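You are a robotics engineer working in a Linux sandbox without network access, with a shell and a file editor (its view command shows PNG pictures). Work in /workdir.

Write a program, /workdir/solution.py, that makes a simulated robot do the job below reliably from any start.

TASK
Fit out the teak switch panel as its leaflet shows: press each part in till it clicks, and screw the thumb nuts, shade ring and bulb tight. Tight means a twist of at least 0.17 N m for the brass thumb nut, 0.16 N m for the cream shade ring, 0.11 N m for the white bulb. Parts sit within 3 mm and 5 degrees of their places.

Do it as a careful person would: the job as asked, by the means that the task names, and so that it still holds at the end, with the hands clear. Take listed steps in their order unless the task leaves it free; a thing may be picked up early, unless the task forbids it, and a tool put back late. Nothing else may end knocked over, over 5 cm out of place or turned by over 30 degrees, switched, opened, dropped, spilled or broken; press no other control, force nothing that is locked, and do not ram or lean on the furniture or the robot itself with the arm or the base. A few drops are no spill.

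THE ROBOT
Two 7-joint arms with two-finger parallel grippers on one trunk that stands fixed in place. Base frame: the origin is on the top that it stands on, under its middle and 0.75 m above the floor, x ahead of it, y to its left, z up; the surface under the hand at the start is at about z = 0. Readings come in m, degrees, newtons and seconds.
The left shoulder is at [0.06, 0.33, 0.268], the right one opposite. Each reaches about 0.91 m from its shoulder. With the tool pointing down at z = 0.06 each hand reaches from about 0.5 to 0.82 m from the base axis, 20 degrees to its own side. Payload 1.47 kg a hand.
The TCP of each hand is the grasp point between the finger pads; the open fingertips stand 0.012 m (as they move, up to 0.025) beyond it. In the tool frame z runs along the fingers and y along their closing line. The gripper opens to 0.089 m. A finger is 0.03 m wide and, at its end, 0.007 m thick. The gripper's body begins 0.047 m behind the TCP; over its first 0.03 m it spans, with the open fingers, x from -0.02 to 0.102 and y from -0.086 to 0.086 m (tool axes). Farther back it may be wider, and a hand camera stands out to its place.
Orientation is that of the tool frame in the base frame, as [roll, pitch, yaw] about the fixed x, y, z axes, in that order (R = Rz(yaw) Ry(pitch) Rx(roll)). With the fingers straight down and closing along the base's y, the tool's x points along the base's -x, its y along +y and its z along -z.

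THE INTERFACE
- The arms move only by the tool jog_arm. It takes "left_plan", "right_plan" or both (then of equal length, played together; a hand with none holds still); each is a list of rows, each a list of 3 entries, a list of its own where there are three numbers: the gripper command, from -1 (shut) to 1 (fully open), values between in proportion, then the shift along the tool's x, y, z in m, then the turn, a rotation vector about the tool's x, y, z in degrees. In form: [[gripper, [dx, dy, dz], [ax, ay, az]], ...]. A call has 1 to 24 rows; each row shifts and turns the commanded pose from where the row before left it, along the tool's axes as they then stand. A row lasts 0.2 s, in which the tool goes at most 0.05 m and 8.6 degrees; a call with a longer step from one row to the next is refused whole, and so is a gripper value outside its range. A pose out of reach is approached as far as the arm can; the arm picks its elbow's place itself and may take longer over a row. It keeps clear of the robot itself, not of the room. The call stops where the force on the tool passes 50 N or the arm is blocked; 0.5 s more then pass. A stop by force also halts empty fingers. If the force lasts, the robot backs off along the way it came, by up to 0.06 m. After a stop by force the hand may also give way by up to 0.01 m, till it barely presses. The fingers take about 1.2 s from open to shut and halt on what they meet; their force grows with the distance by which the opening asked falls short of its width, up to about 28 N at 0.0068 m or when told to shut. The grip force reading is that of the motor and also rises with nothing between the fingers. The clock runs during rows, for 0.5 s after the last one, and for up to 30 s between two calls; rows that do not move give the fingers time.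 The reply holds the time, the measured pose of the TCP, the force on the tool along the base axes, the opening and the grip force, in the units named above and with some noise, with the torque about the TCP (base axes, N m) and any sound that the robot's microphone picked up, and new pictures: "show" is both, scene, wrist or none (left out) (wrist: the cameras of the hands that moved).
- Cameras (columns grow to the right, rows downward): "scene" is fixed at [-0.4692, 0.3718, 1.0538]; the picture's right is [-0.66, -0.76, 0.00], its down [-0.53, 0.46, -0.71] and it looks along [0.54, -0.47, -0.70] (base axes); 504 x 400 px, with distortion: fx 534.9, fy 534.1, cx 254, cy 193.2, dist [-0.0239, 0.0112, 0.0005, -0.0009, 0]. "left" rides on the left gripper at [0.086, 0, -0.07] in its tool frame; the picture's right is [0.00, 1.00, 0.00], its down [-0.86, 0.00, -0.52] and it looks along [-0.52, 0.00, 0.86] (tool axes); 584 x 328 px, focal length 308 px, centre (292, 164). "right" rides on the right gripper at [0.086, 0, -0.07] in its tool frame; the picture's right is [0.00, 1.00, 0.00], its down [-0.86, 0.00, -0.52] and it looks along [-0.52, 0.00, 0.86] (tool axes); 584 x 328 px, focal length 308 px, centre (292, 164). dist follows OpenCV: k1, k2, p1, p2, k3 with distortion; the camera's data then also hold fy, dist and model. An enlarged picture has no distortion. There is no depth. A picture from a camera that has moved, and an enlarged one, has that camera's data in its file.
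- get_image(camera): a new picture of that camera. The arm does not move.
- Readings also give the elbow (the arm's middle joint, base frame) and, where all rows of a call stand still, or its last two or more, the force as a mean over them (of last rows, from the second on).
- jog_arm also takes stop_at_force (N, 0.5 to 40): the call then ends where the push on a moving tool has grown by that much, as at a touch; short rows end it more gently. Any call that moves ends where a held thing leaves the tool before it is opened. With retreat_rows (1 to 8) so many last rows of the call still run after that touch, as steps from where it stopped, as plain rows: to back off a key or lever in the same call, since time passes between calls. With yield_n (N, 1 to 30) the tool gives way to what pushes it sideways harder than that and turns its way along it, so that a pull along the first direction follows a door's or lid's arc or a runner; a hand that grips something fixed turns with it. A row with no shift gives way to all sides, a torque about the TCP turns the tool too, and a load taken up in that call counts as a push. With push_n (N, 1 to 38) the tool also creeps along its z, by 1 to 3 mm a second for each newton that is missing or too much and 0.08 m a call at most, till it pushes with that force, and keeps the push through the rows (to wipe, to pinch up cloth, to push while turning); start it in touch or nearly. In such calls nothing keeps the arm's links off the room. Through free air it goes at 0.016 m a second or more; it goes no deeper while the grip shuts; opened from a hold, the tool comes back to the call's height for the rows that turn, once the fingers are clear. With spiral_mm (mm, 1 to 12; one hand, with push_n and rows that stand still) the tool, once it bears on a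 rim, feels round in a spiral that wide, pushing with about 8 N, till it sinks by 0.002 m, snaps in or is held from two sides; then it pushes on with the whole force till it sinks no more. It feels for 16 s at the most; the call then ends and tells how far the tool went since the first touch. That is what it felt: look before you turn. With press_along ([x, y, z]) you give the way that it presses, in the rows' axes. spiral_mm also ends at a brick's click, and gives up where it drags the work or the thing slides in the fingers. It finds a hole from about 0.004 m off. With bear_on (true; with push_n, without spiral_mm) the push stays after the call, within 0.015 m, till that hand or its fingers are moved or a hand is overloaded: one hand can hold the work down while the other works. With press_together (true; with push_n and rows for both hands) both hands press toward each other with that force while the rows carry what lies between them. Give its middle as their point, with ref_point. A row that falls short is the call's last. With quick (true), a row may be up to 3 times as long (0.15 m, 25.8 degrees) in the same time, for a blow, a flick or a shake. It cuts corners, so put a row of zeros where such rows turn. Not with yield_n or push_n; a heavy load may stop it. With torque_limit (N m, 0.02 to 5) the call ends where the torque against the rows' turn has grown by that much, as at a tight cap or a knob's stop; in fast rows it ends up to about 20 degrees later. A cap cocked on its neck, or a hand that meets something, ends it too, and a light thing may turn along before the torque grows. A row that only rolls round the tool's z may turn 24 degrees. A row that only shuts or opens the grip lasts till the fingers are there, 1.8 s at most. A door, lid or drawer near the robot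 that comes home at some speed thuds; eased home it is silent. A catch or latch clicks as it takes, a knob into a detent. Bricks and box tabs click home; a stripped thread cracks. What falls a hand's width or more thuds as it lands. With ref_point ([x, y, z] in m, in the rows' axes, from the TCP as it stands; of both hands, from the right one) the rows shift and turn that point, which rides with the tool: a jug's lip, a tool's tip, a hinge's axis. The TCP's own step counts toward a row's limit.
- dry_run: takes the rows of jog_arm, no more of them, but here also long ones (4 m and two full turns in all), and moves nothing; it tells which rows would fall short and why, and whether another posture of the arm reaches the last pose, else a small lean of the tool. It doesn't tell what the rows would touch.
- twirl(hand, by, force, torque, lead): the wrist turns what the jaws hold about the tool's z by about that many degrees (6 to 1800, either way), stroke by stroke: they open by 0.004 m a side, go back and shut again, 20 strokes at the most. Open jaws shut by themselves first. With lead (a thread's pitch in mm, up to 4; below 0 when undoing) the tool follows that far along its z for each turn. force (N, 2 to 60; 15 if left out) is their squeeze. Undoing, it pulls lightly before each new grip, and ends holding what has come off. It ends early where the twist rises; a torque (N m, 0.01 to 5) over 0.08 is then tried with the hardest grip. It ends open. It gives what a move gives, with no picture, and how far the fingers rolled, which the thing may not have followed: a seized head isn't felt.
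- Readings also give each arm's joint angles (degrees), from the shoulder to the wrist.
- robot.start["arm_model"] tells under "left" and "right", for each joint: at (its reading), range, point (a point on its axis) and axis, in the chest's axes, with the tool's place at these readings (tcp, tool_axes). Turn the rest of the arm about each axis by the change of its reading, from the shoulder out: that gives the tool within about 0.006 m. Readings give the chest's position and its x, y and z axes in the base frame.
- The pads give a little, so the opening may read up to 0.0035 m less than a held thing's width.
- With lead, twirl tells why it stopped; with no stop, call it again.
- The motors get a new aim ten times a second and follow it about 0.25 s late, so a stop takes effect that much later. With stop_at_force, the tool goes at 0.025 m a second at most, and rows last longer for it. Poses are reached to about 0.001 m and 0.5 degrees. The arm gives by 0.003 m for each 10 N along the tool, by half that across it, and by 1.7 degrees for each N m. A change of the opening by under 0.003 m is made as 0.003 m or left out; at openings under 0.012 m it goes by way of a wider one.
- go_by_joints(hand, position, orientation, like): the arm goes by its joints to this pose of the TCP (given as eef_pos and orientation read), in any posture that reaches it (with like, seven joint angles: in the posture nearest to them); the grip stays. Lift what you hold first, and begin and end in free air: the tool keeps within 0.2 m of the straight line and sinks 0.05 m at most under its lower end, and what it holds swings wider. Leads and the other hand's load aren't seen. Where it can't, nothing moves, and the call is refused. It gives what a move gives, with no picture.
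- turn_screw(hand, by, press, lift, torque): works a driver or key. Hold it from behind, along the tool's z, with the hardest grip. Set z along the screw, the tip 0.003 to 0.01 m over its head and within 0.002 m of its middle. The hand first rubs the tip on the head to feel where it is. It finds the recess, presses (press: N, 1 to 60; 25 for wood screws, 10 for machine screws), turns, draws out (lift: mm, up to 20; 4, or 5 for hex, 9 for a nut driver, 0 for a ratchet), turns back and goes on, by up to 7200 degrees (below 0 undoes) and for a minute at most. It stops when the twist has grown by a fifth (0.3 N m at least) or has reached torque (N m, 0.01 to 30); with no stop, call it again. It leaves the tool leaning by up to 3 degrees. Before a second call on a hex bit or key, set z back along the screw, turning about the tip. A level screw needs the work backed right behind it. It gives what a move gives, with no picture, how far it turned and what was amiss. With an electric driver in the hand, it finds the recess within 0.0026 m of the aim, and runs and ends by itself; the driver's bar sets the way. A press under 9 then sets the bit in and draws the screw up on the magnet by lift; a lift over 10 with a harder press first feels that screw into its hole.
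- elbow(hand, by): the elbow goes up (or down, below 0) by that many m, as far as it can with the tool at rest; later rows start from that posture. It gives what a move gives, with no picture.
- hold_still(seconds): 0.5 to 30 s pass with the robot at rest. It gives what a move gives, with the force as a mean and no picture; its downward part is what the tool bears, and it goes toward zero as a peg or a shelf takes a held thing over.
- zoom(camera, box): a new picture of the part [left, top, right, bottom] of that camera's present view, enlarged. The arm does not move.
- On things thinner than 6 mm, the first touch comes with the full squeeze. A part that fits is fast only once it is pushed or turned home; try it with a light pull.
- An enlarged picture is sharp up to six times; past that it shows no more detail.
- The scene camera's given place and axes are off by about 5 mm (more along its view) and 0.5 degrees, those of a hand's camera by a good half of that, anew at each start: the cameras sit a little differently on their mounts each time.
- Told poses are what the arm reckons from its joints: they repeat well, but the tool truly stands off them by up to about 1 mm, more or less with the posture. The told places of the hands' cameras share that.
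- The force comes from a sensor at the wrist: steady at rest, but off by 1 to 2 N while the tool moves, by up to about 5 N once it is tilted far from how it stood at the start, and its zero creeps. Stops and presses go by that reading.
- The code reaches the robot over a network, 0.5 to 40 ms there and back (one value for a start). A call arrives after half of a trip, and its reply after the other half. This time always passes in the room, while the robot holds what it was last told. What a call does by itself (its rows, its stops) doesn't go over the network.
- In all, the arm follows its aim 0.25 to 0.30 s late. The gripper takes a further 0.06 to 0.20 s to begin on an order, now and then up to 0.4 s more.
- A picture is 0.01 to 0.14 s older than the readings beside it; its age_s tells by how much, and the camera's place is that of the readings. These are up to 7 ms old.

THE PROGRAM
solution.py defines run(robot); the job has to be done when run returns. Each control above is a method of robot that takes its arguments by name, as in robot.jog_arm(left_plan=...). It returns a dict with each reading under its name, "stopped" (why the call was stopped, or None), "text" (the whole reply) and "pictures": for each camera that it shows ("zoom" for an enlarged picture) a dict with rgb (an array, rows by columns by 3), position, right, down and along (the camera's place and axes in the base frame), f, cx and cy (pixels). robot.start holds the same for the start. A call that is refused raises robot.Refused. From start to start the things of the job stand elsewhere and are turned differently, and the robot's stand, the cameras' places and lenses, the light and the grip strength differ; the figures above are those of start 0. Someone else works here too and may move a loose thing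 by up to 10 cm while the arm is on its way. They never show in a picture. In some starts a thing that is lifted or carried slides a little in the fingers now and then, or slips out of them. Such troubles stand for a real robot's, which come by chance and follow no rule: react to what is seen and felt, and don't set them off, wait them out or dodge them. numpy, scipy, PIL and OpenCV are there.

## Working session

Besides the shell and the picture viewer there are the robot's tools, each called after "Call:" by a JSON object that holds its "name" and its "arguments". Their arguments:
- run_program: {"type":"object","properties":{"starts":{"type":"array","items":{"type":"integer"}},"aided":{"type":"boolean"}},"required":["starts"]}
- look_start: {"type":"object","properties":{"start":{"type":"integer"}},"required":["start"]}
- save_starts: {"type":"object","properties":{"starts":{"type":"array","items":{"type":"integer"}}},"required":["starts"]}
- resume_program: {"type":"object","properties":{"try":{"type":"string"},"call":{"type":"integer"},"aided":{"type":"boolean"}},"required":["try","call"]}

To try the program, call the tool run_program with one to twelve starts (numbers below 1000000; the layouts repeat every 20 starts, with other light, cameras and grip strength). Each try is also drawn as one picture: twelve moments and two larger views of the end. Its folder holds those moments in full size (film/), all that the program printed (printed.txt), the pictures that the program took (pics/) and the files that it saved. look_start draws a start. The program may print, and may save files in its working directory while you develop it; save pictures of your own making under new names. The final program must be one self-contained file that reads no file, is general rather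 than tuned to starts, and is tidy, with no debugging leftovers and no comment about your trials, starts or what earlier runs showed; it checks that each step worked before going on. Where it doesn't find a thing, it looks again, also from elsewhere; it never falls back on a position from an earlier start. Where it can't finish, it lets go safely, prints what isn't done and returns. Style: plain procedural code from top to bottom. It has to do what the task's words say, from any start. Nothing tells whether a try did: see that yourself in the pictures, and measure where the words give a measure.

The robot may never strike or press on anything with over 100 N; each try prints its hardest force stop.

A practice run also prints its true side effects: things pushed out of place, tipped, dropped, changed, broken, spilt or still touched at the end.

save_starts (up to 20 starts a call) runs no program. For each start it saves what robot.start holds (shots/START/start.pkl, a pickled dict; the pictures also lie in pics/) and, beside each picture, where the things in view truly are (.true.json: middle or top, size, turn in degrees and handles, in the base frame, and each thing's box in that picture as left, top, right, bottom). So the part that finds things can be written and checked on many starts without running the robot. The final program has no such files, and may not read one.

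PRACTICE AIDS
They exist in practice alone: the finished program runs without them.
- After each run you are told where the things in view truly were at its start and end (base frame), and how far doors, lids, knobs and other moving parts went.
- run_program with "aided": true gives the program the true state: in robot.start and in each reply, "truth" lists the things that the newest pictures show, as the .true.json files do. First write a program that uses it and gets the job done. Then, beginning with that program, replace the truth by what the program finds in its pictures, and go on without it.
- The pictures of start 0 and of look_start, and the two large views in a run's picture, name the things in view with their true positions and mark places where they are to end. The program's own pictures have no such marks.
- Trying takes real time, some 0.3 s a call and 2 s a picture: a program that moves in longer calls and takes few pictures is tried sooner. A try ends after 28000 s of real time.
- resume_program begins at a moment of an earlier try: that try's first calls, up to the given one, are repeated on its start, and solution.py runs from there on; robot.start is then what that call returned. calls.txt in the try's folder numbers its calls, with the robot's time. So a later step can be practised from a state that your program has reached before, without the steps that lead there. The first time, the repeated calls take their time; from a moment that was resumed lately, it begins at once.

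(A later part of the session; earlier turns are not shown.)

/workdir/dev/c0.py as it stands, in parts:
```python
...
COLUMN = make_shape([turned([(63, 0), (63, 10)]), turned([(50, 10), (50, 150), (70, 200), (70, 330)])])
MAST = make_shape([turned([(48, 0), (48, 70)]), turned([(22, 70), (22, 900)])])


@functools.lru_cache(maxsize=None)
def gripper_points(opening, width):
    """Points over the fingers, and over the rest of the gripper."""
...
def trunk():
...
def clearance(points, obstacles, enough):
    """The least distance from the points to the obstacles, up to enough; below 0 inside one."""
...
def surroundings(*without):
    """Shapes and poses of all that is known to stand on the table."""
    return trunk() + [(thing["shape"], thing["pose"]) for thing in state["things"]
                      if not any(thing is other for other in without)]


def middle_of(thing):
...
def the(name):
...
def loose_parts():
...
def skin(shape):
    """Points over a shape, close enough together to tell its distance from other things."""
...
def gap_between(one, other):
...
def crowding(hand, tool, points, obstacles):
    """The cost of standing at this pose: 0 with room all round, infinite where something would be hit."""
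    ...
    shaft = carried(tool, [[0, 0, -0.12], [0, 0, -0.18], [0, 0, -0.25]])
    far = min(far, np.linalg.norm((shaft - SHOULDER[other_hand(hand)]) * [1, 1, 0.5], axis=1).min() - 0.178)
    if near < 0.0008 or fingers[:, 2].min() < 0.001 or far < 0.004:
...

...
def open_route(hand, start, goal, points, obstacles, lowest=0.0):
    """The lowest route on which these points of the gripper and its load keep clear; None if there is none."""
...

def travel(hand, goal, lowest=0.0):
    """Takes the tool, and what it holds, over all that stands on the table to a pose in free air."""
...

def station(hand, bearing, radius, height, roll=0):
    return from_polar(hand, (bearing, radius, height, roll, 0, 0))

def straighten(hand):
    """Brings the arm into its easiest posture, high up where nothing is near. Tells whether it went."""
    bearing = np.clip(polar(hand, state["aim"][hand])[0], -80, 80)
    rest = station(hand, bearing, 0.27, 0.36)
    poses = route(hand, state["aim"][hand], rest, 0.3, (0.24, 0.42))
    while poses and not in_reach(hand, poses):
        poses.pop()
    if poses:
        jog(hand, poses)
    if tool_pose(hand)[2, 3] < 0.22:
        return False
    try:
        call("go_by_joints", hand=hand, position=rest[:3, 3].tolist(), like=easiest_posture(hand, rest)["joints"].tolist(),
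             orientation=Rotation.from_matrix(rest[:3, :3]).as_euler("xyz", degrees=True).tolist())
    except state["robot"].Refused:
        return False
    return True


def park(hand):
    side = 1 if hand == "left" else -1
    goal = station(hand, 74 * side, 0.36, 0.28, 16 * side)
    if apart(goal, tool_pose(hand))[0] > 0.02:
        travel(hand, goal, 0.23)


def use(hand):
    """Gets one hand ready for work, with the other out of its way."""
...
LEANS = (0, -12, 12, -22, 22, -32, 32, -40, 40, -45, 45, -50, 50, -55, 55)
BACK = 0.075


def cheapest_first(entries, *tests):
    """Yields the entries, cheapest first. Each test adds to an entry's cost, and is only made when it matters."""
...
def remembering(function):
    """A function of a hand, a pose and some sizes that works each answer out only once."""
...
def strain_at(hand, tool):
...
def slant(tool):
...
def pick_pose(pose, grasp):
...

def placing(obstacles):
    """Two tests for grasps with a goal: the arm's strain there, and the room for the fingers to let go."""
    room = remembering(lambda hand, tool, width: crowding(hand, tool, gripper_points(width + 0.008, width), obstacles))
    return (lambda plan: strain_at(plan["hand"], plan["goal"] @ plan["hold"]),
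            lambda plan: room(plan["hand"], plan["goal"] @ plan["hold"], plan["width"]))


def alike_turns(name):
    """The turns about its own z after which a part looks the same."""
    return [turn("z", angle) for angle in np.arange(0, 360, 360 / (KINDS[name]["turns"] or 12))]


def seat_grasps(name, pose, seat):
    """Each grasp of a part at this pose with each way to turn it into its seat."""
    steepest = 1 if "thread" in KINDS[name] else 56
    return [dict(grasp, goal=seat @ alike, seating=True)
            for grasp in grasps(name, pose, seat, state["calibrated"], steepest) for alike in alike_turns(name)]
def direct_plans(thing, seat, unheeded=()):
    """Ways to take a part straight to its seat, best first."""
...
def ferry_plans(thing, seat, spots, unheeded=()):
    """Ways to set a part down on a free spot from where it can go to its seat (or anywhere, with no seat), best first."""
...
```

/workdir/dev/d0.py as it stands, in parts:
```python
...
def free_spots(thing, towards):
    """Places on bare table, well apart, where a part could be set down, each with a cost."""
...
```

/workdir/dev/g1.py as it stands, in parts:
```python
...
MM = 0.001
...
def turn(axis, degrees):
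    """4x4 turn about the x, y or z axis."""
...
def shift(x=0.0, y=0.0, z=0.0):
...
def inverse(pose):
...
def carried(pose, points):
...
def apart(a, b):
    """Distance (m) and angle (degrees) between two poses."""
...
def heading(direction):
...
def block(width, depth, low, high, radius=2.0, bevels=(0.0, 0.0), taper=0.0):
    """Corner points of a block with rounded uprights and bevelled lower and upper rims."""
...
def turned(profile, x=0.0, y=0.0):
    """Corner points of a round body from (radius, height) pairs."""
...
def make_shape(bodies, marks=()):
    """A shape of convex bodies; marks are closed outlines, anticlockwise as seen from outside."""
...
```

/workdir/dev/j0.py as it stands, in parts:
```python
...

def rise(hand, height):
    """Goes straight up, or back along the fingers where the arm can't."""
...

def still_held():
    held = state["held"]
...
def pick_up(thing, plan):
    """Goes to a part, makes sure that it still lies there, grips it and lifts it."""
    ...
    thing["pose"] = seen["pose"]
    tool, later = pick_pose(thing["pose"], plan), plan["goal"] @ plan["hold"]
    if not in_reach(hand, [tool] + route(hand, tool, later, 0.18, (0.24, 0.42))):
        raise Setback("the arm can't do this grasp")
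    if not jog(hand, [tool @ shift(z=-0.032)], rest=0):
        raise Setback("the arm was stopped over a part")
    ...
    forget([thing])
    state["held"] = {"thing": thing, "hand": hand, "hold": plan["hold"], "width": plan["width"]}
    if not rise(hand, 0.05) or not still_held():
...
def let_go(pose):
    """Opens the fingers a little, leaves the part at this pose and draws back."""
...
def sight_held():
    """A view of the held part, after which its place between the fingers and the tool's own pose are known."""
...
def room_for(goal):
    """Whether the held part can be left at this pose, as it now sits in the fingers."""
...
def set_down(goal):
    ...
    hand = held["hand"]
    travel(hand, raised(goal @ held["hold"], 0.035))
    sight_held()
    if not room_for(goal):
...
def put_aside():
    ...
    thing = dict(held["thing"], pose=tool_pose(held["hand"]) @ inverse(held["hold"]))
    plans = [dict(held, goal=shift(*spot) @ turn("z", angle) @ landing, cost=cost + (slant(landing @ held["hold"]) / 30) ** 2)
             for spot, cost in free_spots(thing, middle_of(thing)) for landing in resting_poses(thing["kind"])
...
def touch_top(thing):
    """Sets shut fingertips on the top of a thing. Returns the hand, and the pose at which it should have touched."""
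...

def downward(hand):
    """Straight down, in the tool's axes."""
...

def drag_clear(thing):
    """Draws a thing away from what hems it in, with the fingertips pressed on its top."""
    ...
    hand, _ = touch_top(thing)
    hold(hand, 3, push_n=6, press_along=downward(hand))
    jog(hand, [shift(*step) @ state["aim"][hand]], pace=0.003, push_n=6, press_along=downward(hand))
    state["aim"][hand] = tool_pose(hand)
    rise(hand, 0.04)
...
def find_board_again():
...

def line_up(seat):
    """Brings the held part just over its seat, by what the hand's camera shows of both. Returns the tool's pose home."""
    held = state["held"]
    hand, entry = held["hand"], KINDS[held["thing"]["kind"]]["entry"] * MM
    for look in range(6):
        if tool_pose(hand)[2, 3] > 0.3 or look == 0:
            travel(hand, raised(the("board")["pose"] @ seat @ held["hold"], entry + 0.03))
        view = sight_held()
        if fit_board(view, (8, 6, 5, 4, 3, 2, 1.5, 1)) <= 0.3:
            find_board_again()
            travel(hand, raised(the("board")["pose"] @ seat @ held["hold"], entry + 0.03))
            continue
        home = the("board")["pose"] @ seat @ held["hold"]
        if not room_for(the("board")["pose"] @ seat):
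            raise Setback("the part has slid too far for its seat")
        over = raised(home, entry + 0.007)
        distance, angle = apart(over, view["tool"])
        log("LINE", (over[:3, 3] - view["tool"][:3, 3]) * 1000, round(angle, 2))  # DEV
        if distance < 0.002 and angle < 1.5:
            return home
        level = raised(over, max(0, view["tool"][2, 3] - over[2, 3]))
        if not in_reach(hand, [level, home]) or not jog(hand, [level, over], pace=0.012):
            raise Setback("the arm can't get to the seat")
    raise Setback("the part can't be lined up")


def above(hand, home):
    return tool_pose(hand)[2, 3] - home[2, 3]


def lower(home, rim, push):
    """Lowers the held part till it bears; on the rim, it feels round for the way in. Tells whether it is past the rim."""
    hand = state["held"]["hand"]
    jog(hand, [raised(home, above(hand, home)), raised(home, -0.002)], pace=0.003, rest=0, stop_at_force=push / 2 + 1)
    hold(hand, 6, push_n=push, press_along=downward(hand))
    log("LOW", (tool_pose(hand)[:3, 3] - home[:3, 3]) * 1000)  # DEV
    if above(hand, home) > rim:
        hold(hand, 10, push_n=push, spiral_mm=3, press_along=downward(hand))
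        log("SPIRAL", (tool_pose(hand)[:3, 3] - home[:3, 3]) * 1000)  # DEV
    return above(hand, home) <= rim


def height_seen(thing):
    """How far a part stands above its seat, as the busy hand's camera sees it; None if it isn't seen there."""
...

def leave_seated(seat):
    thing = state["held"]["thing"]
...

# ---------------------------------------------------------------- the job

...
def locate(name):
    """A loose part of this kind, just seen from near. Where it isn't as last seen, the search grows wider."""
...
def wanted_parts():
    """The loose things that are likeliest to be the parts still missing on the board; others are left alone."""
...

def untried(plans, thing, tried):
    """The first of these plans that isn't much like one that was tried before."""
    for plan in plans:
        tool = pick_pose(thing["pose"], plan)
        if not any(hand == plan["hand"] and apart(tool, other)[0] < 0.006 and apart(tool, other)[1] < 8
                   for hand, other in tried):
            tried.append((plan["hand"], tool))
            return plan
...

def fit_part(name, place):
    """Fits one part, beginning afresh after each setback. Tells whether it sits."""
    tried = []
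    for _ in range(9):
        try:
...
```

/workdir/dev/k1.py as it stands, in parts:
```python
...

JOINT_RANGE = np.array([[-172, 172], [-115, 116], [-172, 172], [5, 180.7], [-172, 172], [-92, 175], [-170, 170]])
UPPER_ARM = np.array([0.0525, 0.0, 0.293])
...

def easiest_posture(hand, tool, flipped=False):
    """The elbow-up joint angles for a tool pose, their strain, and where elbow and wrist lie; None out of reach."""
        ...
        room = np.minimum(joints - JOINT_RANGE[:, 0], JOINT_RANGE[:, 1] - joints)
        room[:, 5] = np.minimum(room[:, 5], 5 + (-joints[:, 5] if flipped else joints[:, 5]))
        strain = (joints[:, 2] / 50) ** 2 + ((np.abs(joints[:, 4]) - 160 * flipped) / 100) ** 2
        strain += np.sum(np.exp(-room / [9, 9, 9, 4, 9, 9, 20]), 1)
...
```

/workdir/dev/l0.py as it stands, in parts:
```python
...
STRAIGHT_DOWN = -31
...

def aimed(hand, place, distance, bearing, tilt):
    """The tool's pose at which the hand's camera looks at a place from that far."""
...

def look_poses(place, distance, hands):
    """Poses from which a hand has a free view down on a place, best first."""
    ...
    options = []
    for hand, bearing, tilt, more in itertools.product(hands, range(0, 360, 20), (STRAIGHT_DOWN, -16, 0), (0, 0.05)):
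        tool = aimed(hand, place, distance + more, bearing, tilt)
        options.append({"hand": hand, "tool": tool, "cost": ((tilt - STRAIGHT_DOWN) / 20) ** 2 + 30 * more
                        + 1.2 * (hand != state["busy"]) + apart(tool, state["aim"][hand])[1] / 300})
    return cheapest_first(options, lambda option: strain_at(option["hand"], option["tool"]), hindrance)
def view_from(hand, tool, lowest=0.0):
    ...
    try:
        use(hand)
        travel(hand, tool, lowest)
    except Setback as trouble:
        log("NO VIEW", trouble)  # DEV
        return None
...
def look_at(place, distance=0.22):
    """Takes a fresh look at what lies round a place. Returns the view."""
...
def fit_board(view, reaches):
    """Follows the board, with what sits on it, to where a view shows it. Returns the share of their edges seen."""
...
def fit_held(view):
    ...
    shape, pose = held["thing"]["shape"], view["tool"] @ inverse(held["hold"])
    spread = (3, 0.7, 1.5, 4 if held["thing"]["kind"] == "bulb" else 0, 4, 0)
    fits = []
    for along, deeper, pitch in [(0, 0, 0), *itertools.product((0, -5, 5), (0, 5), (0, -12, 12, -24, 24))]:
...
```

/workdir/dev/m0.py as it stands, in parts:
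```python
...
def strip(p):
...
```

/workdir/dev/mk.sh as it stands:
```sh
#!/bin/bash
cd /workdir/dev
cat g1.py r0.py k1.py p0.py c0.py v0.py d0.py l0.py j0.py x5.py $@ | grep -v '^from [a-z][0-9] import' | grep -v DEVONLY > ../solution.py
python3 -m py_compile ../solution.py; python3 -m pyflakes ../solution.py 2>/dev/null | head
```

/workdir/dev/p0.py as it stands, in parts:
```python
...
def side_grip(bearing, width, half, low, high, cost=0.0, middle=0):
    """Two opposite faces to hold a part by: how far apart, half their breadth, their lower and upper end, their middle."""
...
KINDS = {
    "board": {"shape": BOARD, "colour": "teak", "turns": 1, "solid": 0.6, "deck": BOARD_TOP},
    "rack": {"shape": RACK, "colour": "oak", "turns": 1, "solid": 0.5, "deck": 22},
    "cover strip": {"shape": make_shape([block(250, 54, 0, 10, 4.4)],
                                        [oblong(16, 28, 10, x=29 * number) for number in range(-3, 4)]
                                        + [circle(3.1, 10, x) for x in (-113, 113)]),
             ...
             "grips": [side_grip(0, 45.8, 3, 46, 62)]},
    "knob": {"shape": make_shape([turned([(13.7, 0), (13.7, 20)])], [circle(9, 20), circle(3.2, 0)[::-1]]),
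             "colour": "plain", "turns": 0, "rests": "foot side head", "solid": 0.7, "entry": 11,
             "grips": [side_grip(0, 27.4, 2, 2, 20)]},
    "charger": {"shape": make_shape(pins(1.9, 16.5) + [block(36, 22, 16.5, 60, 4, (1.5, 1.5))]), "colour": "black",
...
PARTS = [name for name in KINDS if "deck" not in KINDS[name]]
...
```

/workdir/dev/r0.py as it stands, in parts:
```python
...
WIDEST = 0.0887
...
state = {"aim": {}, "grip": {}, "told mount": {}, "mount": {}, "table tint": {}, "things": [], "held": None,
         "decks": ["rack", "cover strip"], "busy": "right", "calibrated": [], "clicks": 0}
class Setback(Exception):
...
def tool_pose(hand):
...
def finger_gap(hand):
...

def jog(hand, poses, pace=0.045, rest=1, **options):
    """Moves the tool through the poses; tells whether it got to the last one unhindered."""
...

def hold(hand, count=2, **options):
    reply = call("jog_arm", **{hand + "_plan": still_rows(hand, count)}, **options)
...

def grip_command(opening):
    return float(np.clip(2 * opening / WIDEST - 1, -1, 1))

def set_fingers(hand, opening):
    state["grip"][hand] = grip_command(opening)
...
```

```bash
cd /workdir/dev; cp -r /workdir/dev /workdir/dev_ctx5 2>/dev/null; python3 - <<'E'
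import re
def sub(f,a,b,n=1):
    s=open(f).read()
    assert s.count(a)>=1,(f,a[:60])
    assert n!=1 or s.count(a)==1,(f,a[:60],s.count(a))
    open(f,'w').write(s.replace(a,b))
def between(f,start,end,new):
    s=open(f).read(); i=s.index(start); j=s.index(end,i+1) if end else len(s)
    open(f,'w').write(s[:i]+new+s[j:])

between('r0.py','def jog(','def hold(','''def play(hand, poses, pace, rest, **options):
    """Sends the rows that lead through the poses; tells whether they all ran."""
    rows = rows_through(state["aim"][hand], poses, state["grip"][hand], pace, 8.4) + still_rows(hand, rest)
    for first in range(0, len(rows), 24):
        state["aim"][hand] = poses[-1]
        if call("jog_arm", **{hand + "_plan": rows[first:first + 24]}, **options)["stopped"]:
            state["aim"][hand] = tool_pose(hand)
            return False
    return True


def jog(hand, poses, pace=0.045, rest=1, **options):
    """Moves the tool through the poses and makes up for a small miss; tells whether it got to the last one."""
    if not play(hand, poses, pace, rest, **options):
        return False
    for again in (not options, not options, False):
        distance, angle = apart(poses[-1], tool_pose(hand))
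        if not again or (distance < 0.002 and angle < 1.2) or distance > 0.025 or angle > 10:
            break
        log("SETTLE", round(distance, 4), round(angle, 1))  # DEV
        hold(hand, 1)
        state["aim"][hand] = tool_pose(hand)
        if not play(hand, poses[-1:], 0.01, 1):
            return False
    return distance < 0.003 and angle < 2


''')
between('r0.py','def grip_command(','def grip_command(' if False else 'def set_fingers','''def push(hand, force, count=6, **options):
    """Presses straight down with this force; the tool gives way sideways, so that nothing is wedged or dragged."""
    hold(hand, count, push_n=force, press_along=(-tool_pose(hand)[2, :3]).tolist(), **(options or {"yield_n": 1}))


def grip_command(opening):
    return float(np.clip(2 * opening / WIDEST - 1, -1, 1))


''')
sub('k1.py','def easiest_posture(hand, tool, flipped=False):','def easiest_posture(hand, tool):')
sub('k1.py','''        room[:, 5] = np.minimum(room[:, 5], 5 + (-joints[:, 5] if flipped else joints[:, 5]))
''','')
sub('k1.py','[-92, 175]','[-5, 175]')
sub('k1.py','((np.abs(joints[:, 4]) - 160 * flipped) / 100) ** 2','(joints[:, 4] / 100) ** 2')

sub('c0.py','''MAST = make_shape([turned([(48, 0), (48, 70)]), turned([(22, 70), (22, 900)])])
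''','''MAST = make_shape([turned([(48, 0), (48, 70)]), turned([(22, 70), (22, 900)])])
FAR_SIDE = (make_shape([block(200, 3000, 0, 1000)]), shift(0.76))
''')
sub('c0.py','''    """Shapes and poses of all that is known to stand on the table."""
    return trunk() + [(thing["shape"], thing["pose"]) for thing in state["things"]
                      if not any(thing is other for other in without)]''','''    """Shapes and poses of all that is known to stand on the table, and of the unseen room beyond it."""
    return trunk() + [FAR_SIDE] + [(thing["shape"], thing["pose"]) for thing in state["things"]
                                   if not any(thing is other for other in without)]''')
sub('c0.py','.min() - 0.178)','.min() - 0.14)')
between('c0.py','def travel(','def station(','''def find_route(hand, before, goal, after, points, obstacles, lowest=0.0):
    """An open route to the goal which the robot reckons it can follow, with some poses before and after it; or None."""
    routes = open_route(hand, before[-1] if before else state["aim"][hand], goal, points, obstacles, lowest)
    return next((poses for poses in itertools.islice(routes, 7) if in_reach(hand, before + poses + after)), None)


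def hand_points(opening, held=None):
    """Points over the gripper and the part that it holds."""
    points = list(gripper_points(round(opening, 3), round(opening, 3)))
    return np.vstack(points + ([carried(inverse(held["hold"]), skin(held["thing"]["shape"]))] if held else []))


def travel(hand, goal, lowest=0.0, after=()):
    """Takes the tool, and what it holds, over all that stands on the table to a pose in free air."""
    opening = (state["grip"][hand] + 1) / 2 * WIDEST if state["grip"][hand] > -1 else finger_gap(hand)
    points = hand_points(opening, state["held"] if state["held"] and state["held"]["hand"] == hand else None)
    poses = find_route(hand, [], goal, list(after), points, surroundings(), lowest)
    if not poses and straighten(hand):
        poses = find_route(hand, [], goal, list(after), points, surroundings(), lowest)
    if not poses:
        raise Setback("there is no way for the arm")
    if not jog(hand, poses):
        raise Setback("the arm was stopped on its way")


def rise(hand, height):
    """Goes straight up; where the arm can't, back along the fingers, or up and away from its column or toward it."""
    start = state["aim"][hand]
    outward = height / 2 * turn("z", polar(hand, start)[0])[:3, 0]
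    goals = [raised(start, height), start @ shift(z=-height)] + [shift(*way * outward) @ raised(start, height) for way in (1, -1)]
    return jog(hand, [next((goal for goal in goals if in_reach(hand, [goal])), goals[0])])


''')
between('c0.py','def straighten(','def use(','''def straighten(hand):
    """Brings the arm into its easiest posture, high up where nothing is near. Tells whether it went."""
    for _ in range(4):
        if tool_pose(hand)[2, 3] < 0.26:
            rise(hand, 0.07)
    rest = station(hand, np.clip(polar(hand, state["aim"][hand])[0], -80, 80), 0.3, 0.36)
    if tool_pose(hand)[2, 3] < 0.22:
        return False
    try:
        call("go_by_joints", hand=hand, position=rest[:3, 3].tolist(), like=easiest_posture(hand, rest)["joints"].tolist(),
             orientation=Rotation.from_matrix(rest[:3, :3]).as_euler("xyz", degrees=True).tolist())
    except state["robot"].Refused:
        return False
    return True


def park(hand):
    """Swings an arm out to its own side, where its elbow leaves the most room for the other."""
    goal = station(hand, 130 if hand == "left" else -130, 0.52, 0.3)
    if apart(goal, tool_pose(hand))[0] > 0.02:
        travel(hand, goal, 0.23)


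''')
between('c0.py','def placing(','def alike_turns(','''def placing(obstacles):
    """Two tests for grasps with a goal: the arm's strain there, and the room for the fingers to let go."""
    room = remembering(lambda hand, tool, width: crowding(hand, tool, gripper_points(width + 0.008, width), obstacles))

    def tools(plan):
        return [plan["goal"] @ plan["hold"] @ turn("z", roll) for roll in plan.get("rolls", [0])]
    return (lambda plan: max(strain_at(plan["hand"], tool) for tool in tools(plan)),
            lambda plan: max(room(plan["hand"], tool, plan["width"]) for tool in tools(plan)))


''')
sub('c0.py','''    steepest = 1 if "thread" in KINDS[name] else 56
    return [dict(grasp, goal=seat @ alike, seating=True)''','''    steepest, rolls = (1, [0, STROKE / 2, STROKE]) if "thread" in KINDS[name] else (56, [0])
    return [dict(grasp, goal=seat @ alike, seating=True, rolls=rolls)''')
sub('c0.py','BACK = 0.075\n','BACK = 0.075\nSTROKE = 90\n')

between('l0.py','def aimed(','def look_poses(','''def aimed(hand, place, distance, bearing, tilt, aside=0):
    """The tool's pose at which the hand's camera sees a place from that far, so many degrees off its middle."""
    tool = turn("z", bearing) @ turn("y", tilt) @ turn("x", 180)
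    return shift(*(place - carried(tool @ state["mount"][hand] @ turn("y", aside), [0, 0, distance]))) @ tool


''')
sub('l0.py','''    for hand, bearing, tilt, more in itertools.product(hands, range(0, 360, 20), (STRAIGHT_DOWN, -16, 0), (0, 0.05)):
        tool = aimed(hand, place, distance + more, bearing, tilt)
        options.append({"hand": hand, "tool": tool, "cost": ((tilt - STRAIGHT_DOWN) / 20) ** 2 + 30 * more
''','''    for hand, bearing, tilt, aside, more in itertools.product(hands, range(0, 360, 20), (0, 15, 31, -15, -27), (0, -22, 22),
                                                              (0, 0.05)):
        tool = aimed(hand, place, distance + more, bearing, STRAIGHT_DOWN + tilt, aside)
        options.append({"hand": hand, "tool": tool, "cost": (tilt / 20) ** 2 + (aside / 15) ** 2 + 30 * more
''')
sub('l0.py','''    spread = (3, 0.7, 1.5, 4 if held["thing"]["kind"] == "bulb" else 0, 4, 0)
''','''    spread = (3, 0.7, 1.5, 2 if held["thing"]["kind"] == "bulb" else 0, 2.5, 0)
''')
sub('p0.py','turned([(13.7, 0), (13.7, 20)])','turned([(14, 0), (13.2, 20)])')
sub('p0.py','side_grip(0, 27.4, 2, 2, 20)','side_grip(0, 28, 2, 2, 20)')

between('j0.py','def rise(','def still_held(','')
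sub('j0.py','''    use(hand)
    state["grip"][hand] = grip_command(plan["opening"])
    travel(hand, pick_pose(thing["pose"], plan) @ shift(z=-BACK))
''','''    tool = pick_pose(thing["pose"], plan)
    state["grip"][hand] = grip_command(plan["opening"])
    travel(hand, tool @ shift(z=-BACK), after=[tool, raised(tool, 0.05)])
''')
sub('j0.py','''    tool, later = pick_pose(thing["pose"], plan), plan["goal"] @ plan["hold"]
    if not in_reach(hand, [tool] + route(hand, tool, later, 0.18, (0.24, 0.42))):
        raise Setback("the arm can't do this grasp")
''','''    tool = pick_pose(thing["pose"], plan)
''')
sub('j0.py','''    travel(hand, raised(goal @ held["hold"], 0.035))
''','''    travel(hand, raised(goal @ held["hold"], 0.035), after=[goal @ held["hold"]])
''')
between('j0.py','def downward(','def drag_clear(','')
sub('j0.py','''    hold(hand, 3, push_n=6, press_along=downward(hand))
    jog(hand, [shift(*step) @ state["aim"][hand]], pace=0.003, push_n=6, press_along=downward(hand))
''','''    push(hand, 6, 3)
    jog(hand, [shift(*step) @ state["aim"][hand]], pace=0.003, push_n=6, press_along=(-tool_pose(hand)[2, :3]).tolist())
''')
between('j0.py','def line_up(','def height_seen(','''def line_up(seat):
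    """Brings the held part just over its seat, by what the hand's camera shows of both. Returns the tool's pose home."""
    held = state["held"]
    hand, entry = held["hand"], KINDS[held["thing"]["kind"]]["entry"] * MM
    near = False
    for _ in range(6):
        home = the("board")["pose"] @ seat @ held["hold"]
        if not near:
            travel(hand, raised(home, entry + 0.03), after=[home @ turn("z", roll) for roll in held["rolls"]])
        view = sight_held()
        near = fit_board(view, (8, 6, 5, 4, 3, 2, 1.5, 1)) > 0.3
        if not near:
            find_board_again()
            continue
        home = the("board")["pose"] @ seat @ held["hold"]
        off_axis = np.linalg.norm(held["hold"][:2, 3]) > 0.003 or slant(home) > 4
        if not room_for(the("board")["pose"] @ seat) or (off_axis and len(held["rolls"]) > 1):
            raise Setback("the part has slid too far for its seat")
        over = raised(home, entry + 0.007)
        distance, angle = apart(over, view["tool"])
        log("LINE", (over[:3, 3] - view["tool"][:3, 3]) * 1000, round(angle, 2))  # DEV
        if distance < 0.002 and angle < 1.5:
            return home
        level = raised(over, max(0, view["tool"][2, 3] - over[2, 3]))
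        if not in_reach(hand, [level, home]) or not jog(hand, [level, over], pace=0.012):
            raise Setback("the arm can't get to the seat")
    raise Setback("the part can't be lined up")


def above(hand, home):
    return tool_pose(hand)[2, 3] - home[2, 3]


def lower(home, rim, force):
    """Lowers the held part till it bears; on the rim, it feels round for the way in. Tells whether it is past the rim."""
    hand = state["held"]["hand"]
    jog(hand, [raised(home, above(hand, home)), raised(home, -0.002)], pace=0.003, rest=0, stop_at_force=force / 2 + 1)
    for _ in range(5):
        before = above(hand, home)
        push(hand, force)
        if above(hand, home) <= rim or before - above(hand, home) < 0.001:
            break
    log("LOW", (tool_pose(hand)[:3, 3] - home[:3, 3]) * 1000)  # DEV
    if above(hand, home) > rim:
        push(hand, force, 10, spiral_mm=3)
        log("SPIRAL", (tool_pose(hand)[:3, 3] - home[:3, 3]) * 1000)  # DEV
    return above(hand, home) <= rim


''')
between('j0.py','def leave_seated(','# ---------------------------------------------------------------- the job','''def leave_seated(seat, fast):
    thing = state["held"]["thing"]
    thing.update(seat=seat, fast=fast)
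    let_go(the("board")["pose"] @ seat)
    return thing


def sits_home(thing):
    height = height_seen(thing)
    return height is not None and height < 0.003


def press_in(seat, home):
    """Presses the held part into its seat till it clicks. Returns it once it is in; if it isn't, it is still held."""
    hand, kind = state["held"]["hand"], KINDS[state["held"]["thing"]["kind"]]
    clicks = state["clicks"]
    if not lower(home, kind["entry"] * MM - 0.004, 12) and state["clicks"] == clicks:
        return None
    for force in (19, 26, 26, 33):
        if state["clicks"] == clicks:
            push(hand, force)
    log("PRESSED", (tool_pose(hand)[:3, 3] - home[:3, 3]) * 1000, state["clicks"] - clicks)  # DEV
    thing = leave_seated(seat, state["clicks"] > clicks)
    height_seen(thing)  # DEV
    return thing


def lay_on(seat, home):
    """Lays the held strip over the modules and studs. Returns it once it is down; if it isn't, it is still held."""
    if not lower(home, 0.003, 10):
        return None
    thing = leave_seated(seat, False)
    thing["fast"] = sits_home(thing)
    return thing


def screw_tight(hand, name, home):
    """Turns the part between the fingers stroke by stroke, from where the tool stands down to home. Tells whether the
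    twist rose to what was asked."""
    pitch, torque, squeeze, length = KINDS[name]["thread"]
    height = above(hand, home)
    for _ in range(int((length / pitch + 3) * 360 / STROKE)):
        reply = call("twirl", hand=hand, by=STROKE, force=squeeze, torque=torque, lead=pitch)
        state["aim"][hand], state["grip"][hand] = tool_pose(hand), grip_command(finger_gap(hand))
        if reply["stopped"]:
            log("SCREWED", (tool_pose(hand)[:3, 3] - home[:3, 3]) * 1000, reply["stopped"])  # DEV
            return "torque asked for" in reply["stopped"]
        height = max(0, height - pitch * MM * STROKE / 360)
        if not jog(hand, [raised(home, height)]):
            break
    return False


def screw_on(seat, home):
    """Screws the held part on. Returns it once it is on its thread; if it isn't, it is still held."""
    hand, name = state["held"]["hand"], state["held"]["thing"]["kind"]
    if not lower(home, (KINDS[name]["thread"][3] + 3) * MM, 6):
        return None
    foot = tool_pose(hand) @ inverse(state["held"]["hold"])
    tight = screw_tight(hand, name, shift(*foot[:2, 3], home[2, 3]) @ turn("z", heading(home[:, 0])) @ turn("x", 180))
    thing = leave_seated(seat, False)
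    thing["fast"] = sits_home(thing) and tight
    return thing


def install(seat):
    """Puts the held part on its seat. Tells whether it is fast there."""
    held = state["held"]
    kind = KINDS[held["thing"]["kind"]]
    method = screw_on if "thread" in kind else lay_on if "deck" in kind else press_in
    for _ in range(3):
        if method(seat, line_up(seat)):
            return held["thing"]["fast"]
        rise(held["hand"], 0.03)
    raise Setback(f"the {held['thing']['kind']} doesn't go in")


def press_home(thing):
    """Presses on a seated part with the fingertips."""
    clicks = state["clicks"]
    hand, tool = touch_top(thing)
    for force in (12,) if "deck" in KINDS[thing["kind"]] else (20, 28, 36):
        if state["clicks"] == clicks:
            push(hand, force, 8)
    log("TOP", above(hand, tool) * 1000, state["clicks"] - clicks)  # DEV
    rise(hand, 0.06)
    set_fingers(hand, WIDEST)
    return state["clicks"] > clicks or "deck" in KINDS[thing["kind"]]


def screw_home(thing, tried):
    """Takes a seated part between the fingers again and screws it on."""
    name, seat = thing["kind"], thing["pose"]
    for plan in itertools.islice(cheapest_first(seat_grasps(name, seat, seat), *placing(surroundings(thing))), 30):
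        hand, home = plan["hand"], plan["goal"] @ plan["hold"]
        if not tried_before(tried, hand, home):
            tried.append((hand, home))
            use(hand)
            set_fingers(hand, plan["width"] + 0.012)
            travel(hand, raised(home, 0.05), after=[home, home @ turn("z", STROKE)])
            height = height_seen(thing)
            home = thing["pose"] @ inverse(seat) @ home
            down = height is not None and jog(hand, [raised(home, 0.05), raised(home, max(0, height))], stop_at_force=5)
            tight = down and screw_tight(hand, name, home)
            rise(hand, 0.06)
            return tight
    raise Setback(f"no hand gets at the {name}")


def make_fast(thing, tried):
    """Another go at a part that is on its seat but not fast. If it isn't seen there, it counts as loose again."""
    done = screw_home(thing, tried) if "thread" in KINDS[thing["kind"]] else press_home(thing)
    height = height_seen(thing)
    if height is None and not done:
        del thing["seat"]
        state["decks"] = ["rack", "cover strip", "board"]
    thing["fast"] = done and (height is None or height < 0.003)
    return thing["fast"]


''')
between('j0.py','def untried(','def fit_part(','''def tried_before(tried, hand, tool):
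    return any(hand == other_one and apart(tool, other)[0] < 0.006 and apart(tool, other)[1] < 8 for other_one, other in tried)


def untried(plans, thing, tried):
    """Those plans that don't take or leave the part much as one that was tried before."""
    return (plan for plan in plans if not tried_before(tried, plan["hand"], pick_pose(thing["pose"], plan))
            and not tried_before(tried, plan["hand"], plan["goal"] @ plan["hold"]))


def workable(plans, thing, tried):
    """The first of these plans that the robot reckons it can go through with, there and back; None if there is none."""
    for plan in itertools.islice(untried(plans, thing, tried), 16):
        hand, tool, later = plan["hand"], pick_pose(thing["pose"], plan), plan["goal"] @ plan["hold"]
        use(hand)
        lift = [tool, raised(tool, 0.05)]
        there = find_route(hand, [], tool @ shift(z=-BACK), lift, hand_points(plan["opening"]), surroundings())
        work = [later @ turn("z", roll) for roll in plan.get("rolls", [0])] + [raised(later, 0.08)]
        onward = there and find_route(hand, there + lift, raised(later, 0.05), work,
                                      hand_points(plan["width"], dict(plan, thing=thing)), surroundings(thing))
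        tried.append((hand, later if there and not onward else tool))
        log("REHEARSED", hand, round(plan["cost"], 1), bool(there), bool(onward))  # DEV
        if onward:
            return plan
    return None


def move_away(thing, tried):
    """Takes a part that is in the way to a free spot."""
    look_at(middle_of(thing))
    thing = min(loose_parts(), key=lambda other: np.linalg.norm(middle_of(other) - middle_of(thing)), default=None)
    if not any(thing is other for other in wanted_parts()):
        raise Setback("what was in the way isn't there now")
    plan = workable(ferry_plans(thing, None, free_spots(thing, middle_of(thing))), thing, tried)
    if not plan:
        return drag_clear(thing)
    log_plan("AWAY", thing, plan)  # DEV
    pick_up(thing, plan)
    set_down(plan["goal"])


def work_on(name, place, tried):
    """Makes the next move toward fitting a part: clears its way, shifts it to where it can be held well, or fits it.
    Tells whether it is now fitted."""
    for thing in state["things"]:
        if thing["kind"] == name and "seat" in thing and np.allclose(thing["seat"][:3, 3], np.array(place) * MM):
            return make_fast(thing, tried)
    thing = locate(name)
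    board = the("board")["pose"]
    seat = board @ shift(*np.array(place) * MM)
    others = [other for other in wanted_parts() if other is not thing]
    hindering = [other for other in others if gap_between(other, dict(thing, pose=raised(seat, 0.015))) < 0.002
                 or (name == "cover strip" and gap_between(other, thing) < 0.003)]
    if hindering:
        move_away(hindering[0], tried)
        return False
    plan = workable(direct_plans(thing, seat), thing, tried)
    if not plan:
        blocked = next(untried(direct_plans(thing, seat, others), thing, tried), None)
        spots = free_spots(thing, seat[:3, 3]) if name in PARTS else []
        plan = spots and workable(ferry_plans(thing, seat, spots), thing, tried)
        if spots and not plan and not blocked:
            blocked = next(untried(ferry_plans(thing, seat, spots, others), thing, tried), None)
        if not plan and blocked and others:
            points = np.vstack([carried(tool, hand_points(blocked["opening"]))
                                for tool in (pick_pose(thing["pose"], blocked), blocked["goal"] @ blocked["hold"])])
            room, nearest = min((clearance(points, [(other["shape"], other["pose"])], 0.1), number)
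                                for number, other in enumerate(others))
            if room < 0.004:
                move_away(others[nearest], tried)
                return False
        plan = plan or (spots and workable(ferry_plans(thing, None, spots), thing, tried))
    if not plan:
        drag_clear(thing)
        return False
    log_plan("PLAN", thing, plan)  # DEV
    pick_up(thing, plan)
    if plan["seating"]:
        return install(inverse(board) @ plan["goal"])
    set_down(plan["goal"])
    return False


''')
sub('j0.py','''state["held"] = {"thing": thing, "hand": hand, "hold": plan["hold"], "width": plan["width"]}''','''state["held"] = {"thing": thing, "hand": hand, "hold": plan["hold"], "width": plan["width"], "rolls": plan.get("rolls", [0])}''')
sub('j0.py','plans = [dict(held, goal=shift(*spot)','plans = [dict(held, rolls=[0], goal=shift(*spot)')
sub('j0.py','for _ in range(9):','for _ in range(10):')
E
./mk.sh; grep -n "def in_reach" -A10 r0.py; OMP_NUM_THREADS=1 timeout 560 python3 t10.py "[6,2,7,3,4]"
```

```text
114:def in_reach(hand, poses):
115-    """Asks the robot whether the tool can go straight through these poses."""
116-    rows = rows_through(state["aim"][hand], poses, state["grip"][hand], 1.0, 170)
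117-    try:
118-        answer = state["robot"].dry_run(**{hand + "_plan": rows})["text"]
119-    except state["robot"].Refused:
120-        return False
121-    if "fall short" in answer: log("   dry", answer[:200])  # DEV
122-    return "fall short" not in answer
123-
124-
6 [ 0.26 -0.24] 18s 
2 [ 0.27 -0.25] 16s no shade ring
7 [ 0.28 -0.25] 44s FAIL cover strip r0.39 [ 0.44 -0.24] 20s | ferry charger r0.37 r c7 w36 s0/0 6s
3 [ 0.28 -0.45] 23s ferry thumb nut r0.15 r c1 w24 s22/22 4s | ferry charger r0.42 r c8 w36 s12/12 6s
4 [ 0.27 -0.02] 75s ferry red module r0.09 r c4 w24 s32/32 10s | hard white module r0.49 l c9 w23 s50/50 | FAIL cover strip r0.49 [ 0.44 -0.02] 34s | ferry night light r0.42 l c15 w62 s0/0 a15 15s
```

```bash
cd /workdir/dev; cat > ed.py <<'E'
def sub(f,a,b,n=1):
    s=open(f).read()
    assert s.count(a)>=1,(f,a[:60])
    assert n!=1 or s.count(a)==1,(f,a[:60],s.count(a))
    open(f,'w').write(s.replace(a,b))
def between(f,start,end,new):
    s=open(f).read(); i=s.index(start); j=s.index(end,i+1) if end else len(s)
    open(f,'w').write(s[:i]+new+s[j:])
E
python3 - <<'E'
from ed import *
between('j0.py','def lay_on(','def screw_tight(','''def lay_on(seat, home):
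    """Lays the held strip over the modules and studs. Returns it once it lies flat; if it doesn't, it is still held."""
    held = state["held"]
    if not lower(home, 0.003, 10):
        return None
    corners = carried(sight_held()["tool"] @ inverse(held["hold"]), held["thing"]["shape"]["points"])
    log("LAID", (corners[:, 2].max() - seat[2, 3] - held["thing"]["shape"]["high"][2]) * 1000)  # DEV
    if corners[:, 2].max() > seat[2, 3] + held["thing"]["shape"]["high"][2] + 0.005:
        return None
    return leave_seated(seat, True)


''')
sub('j0.py','''    for force in (12,) if "deck" in KINDS[thing["kind"]] else (20, 28, 36):''','''    for force in (20, 28, 36):''')
sub('j0.py','''    return state["clicks"] > clicks or "deck" in KINDS[thing["kind"]]''','''    return state["clicks"] > clicks''')
sub('j0.py','''    height = above(hand, home)
    for _ in range(int(''','''    height = min(above(hand, home), length * MM)
    for _ in range(int(''')
sub('j0.py','''def sits_home(thing):
    height = height_seen(thing)
    return height is not None and height < 0.003


''','')
sub('j0.py','''    thing["fast"] = sits_home(thing) and tight
''','''    thing["fast"] = (height_seen(thing) or 0) < 0.003 and tight
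''')
sub('j0.py','''done and (height is None or height < 0.003)''','''done and (height or 0) < 0.003''')
sub('r0.py','''    except state["robot"].Refused:
        return False
    if "fall short"''','''    except state["robot"].Refused as e:
        log("   dry refused", len(rows), str(e)[:100])  # DEV
        return False
    if "fall short"''')
E
./mk.sh; cat > sm.py <<'E'
import sys,glob,re,collections
for d in sorted(glob.glob(f'/workdir/runs/{sys.argv[1]}*'),key=lambda d:(d.split('/')[-1][:3],int(d.split('start')[1]))):
    L=open(d+'/log.txt').read().split('\n'); P=open(d+'/printed.txt').read().strip().split('\n')
    c=collections.Counter(l.split()[0] for l in L if l.strip() and not l.startswith('  t'))
    print('##',d.split('/')[-1],P[-1][:90],'| reh',c['REHEARSED'],'spiral',c['SPIRAL'],'settle',c['SETTLE'],'refused',sum('dry refused' in l for l in L),'shots',c['SHOT'])
    cur=''
    for i,l in enumerate(L):
        if l.startswith('====='): cur=l.split("'")[1]
        if l.startswith(('SETBACK','AWAY','DRAG','TOP','NO VIEW')) or (l.startswith('PLAN') and 'seat False' in l) or (l.startswith('PRESSED') and l.endswith(' 0')) or (l.startswith('SCREWED') and 'asked' not in l) or re.search('thud|crack|passes 50|blocked',l):
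            print('  ',i+1,l[:int(sys.argv[2]) if len(sys.argv)>2 else 110] if not l.startswith('  t') else l[l.index('['):][:110] if '[' in l else l[:100])
E
```

```text
(no output)
```

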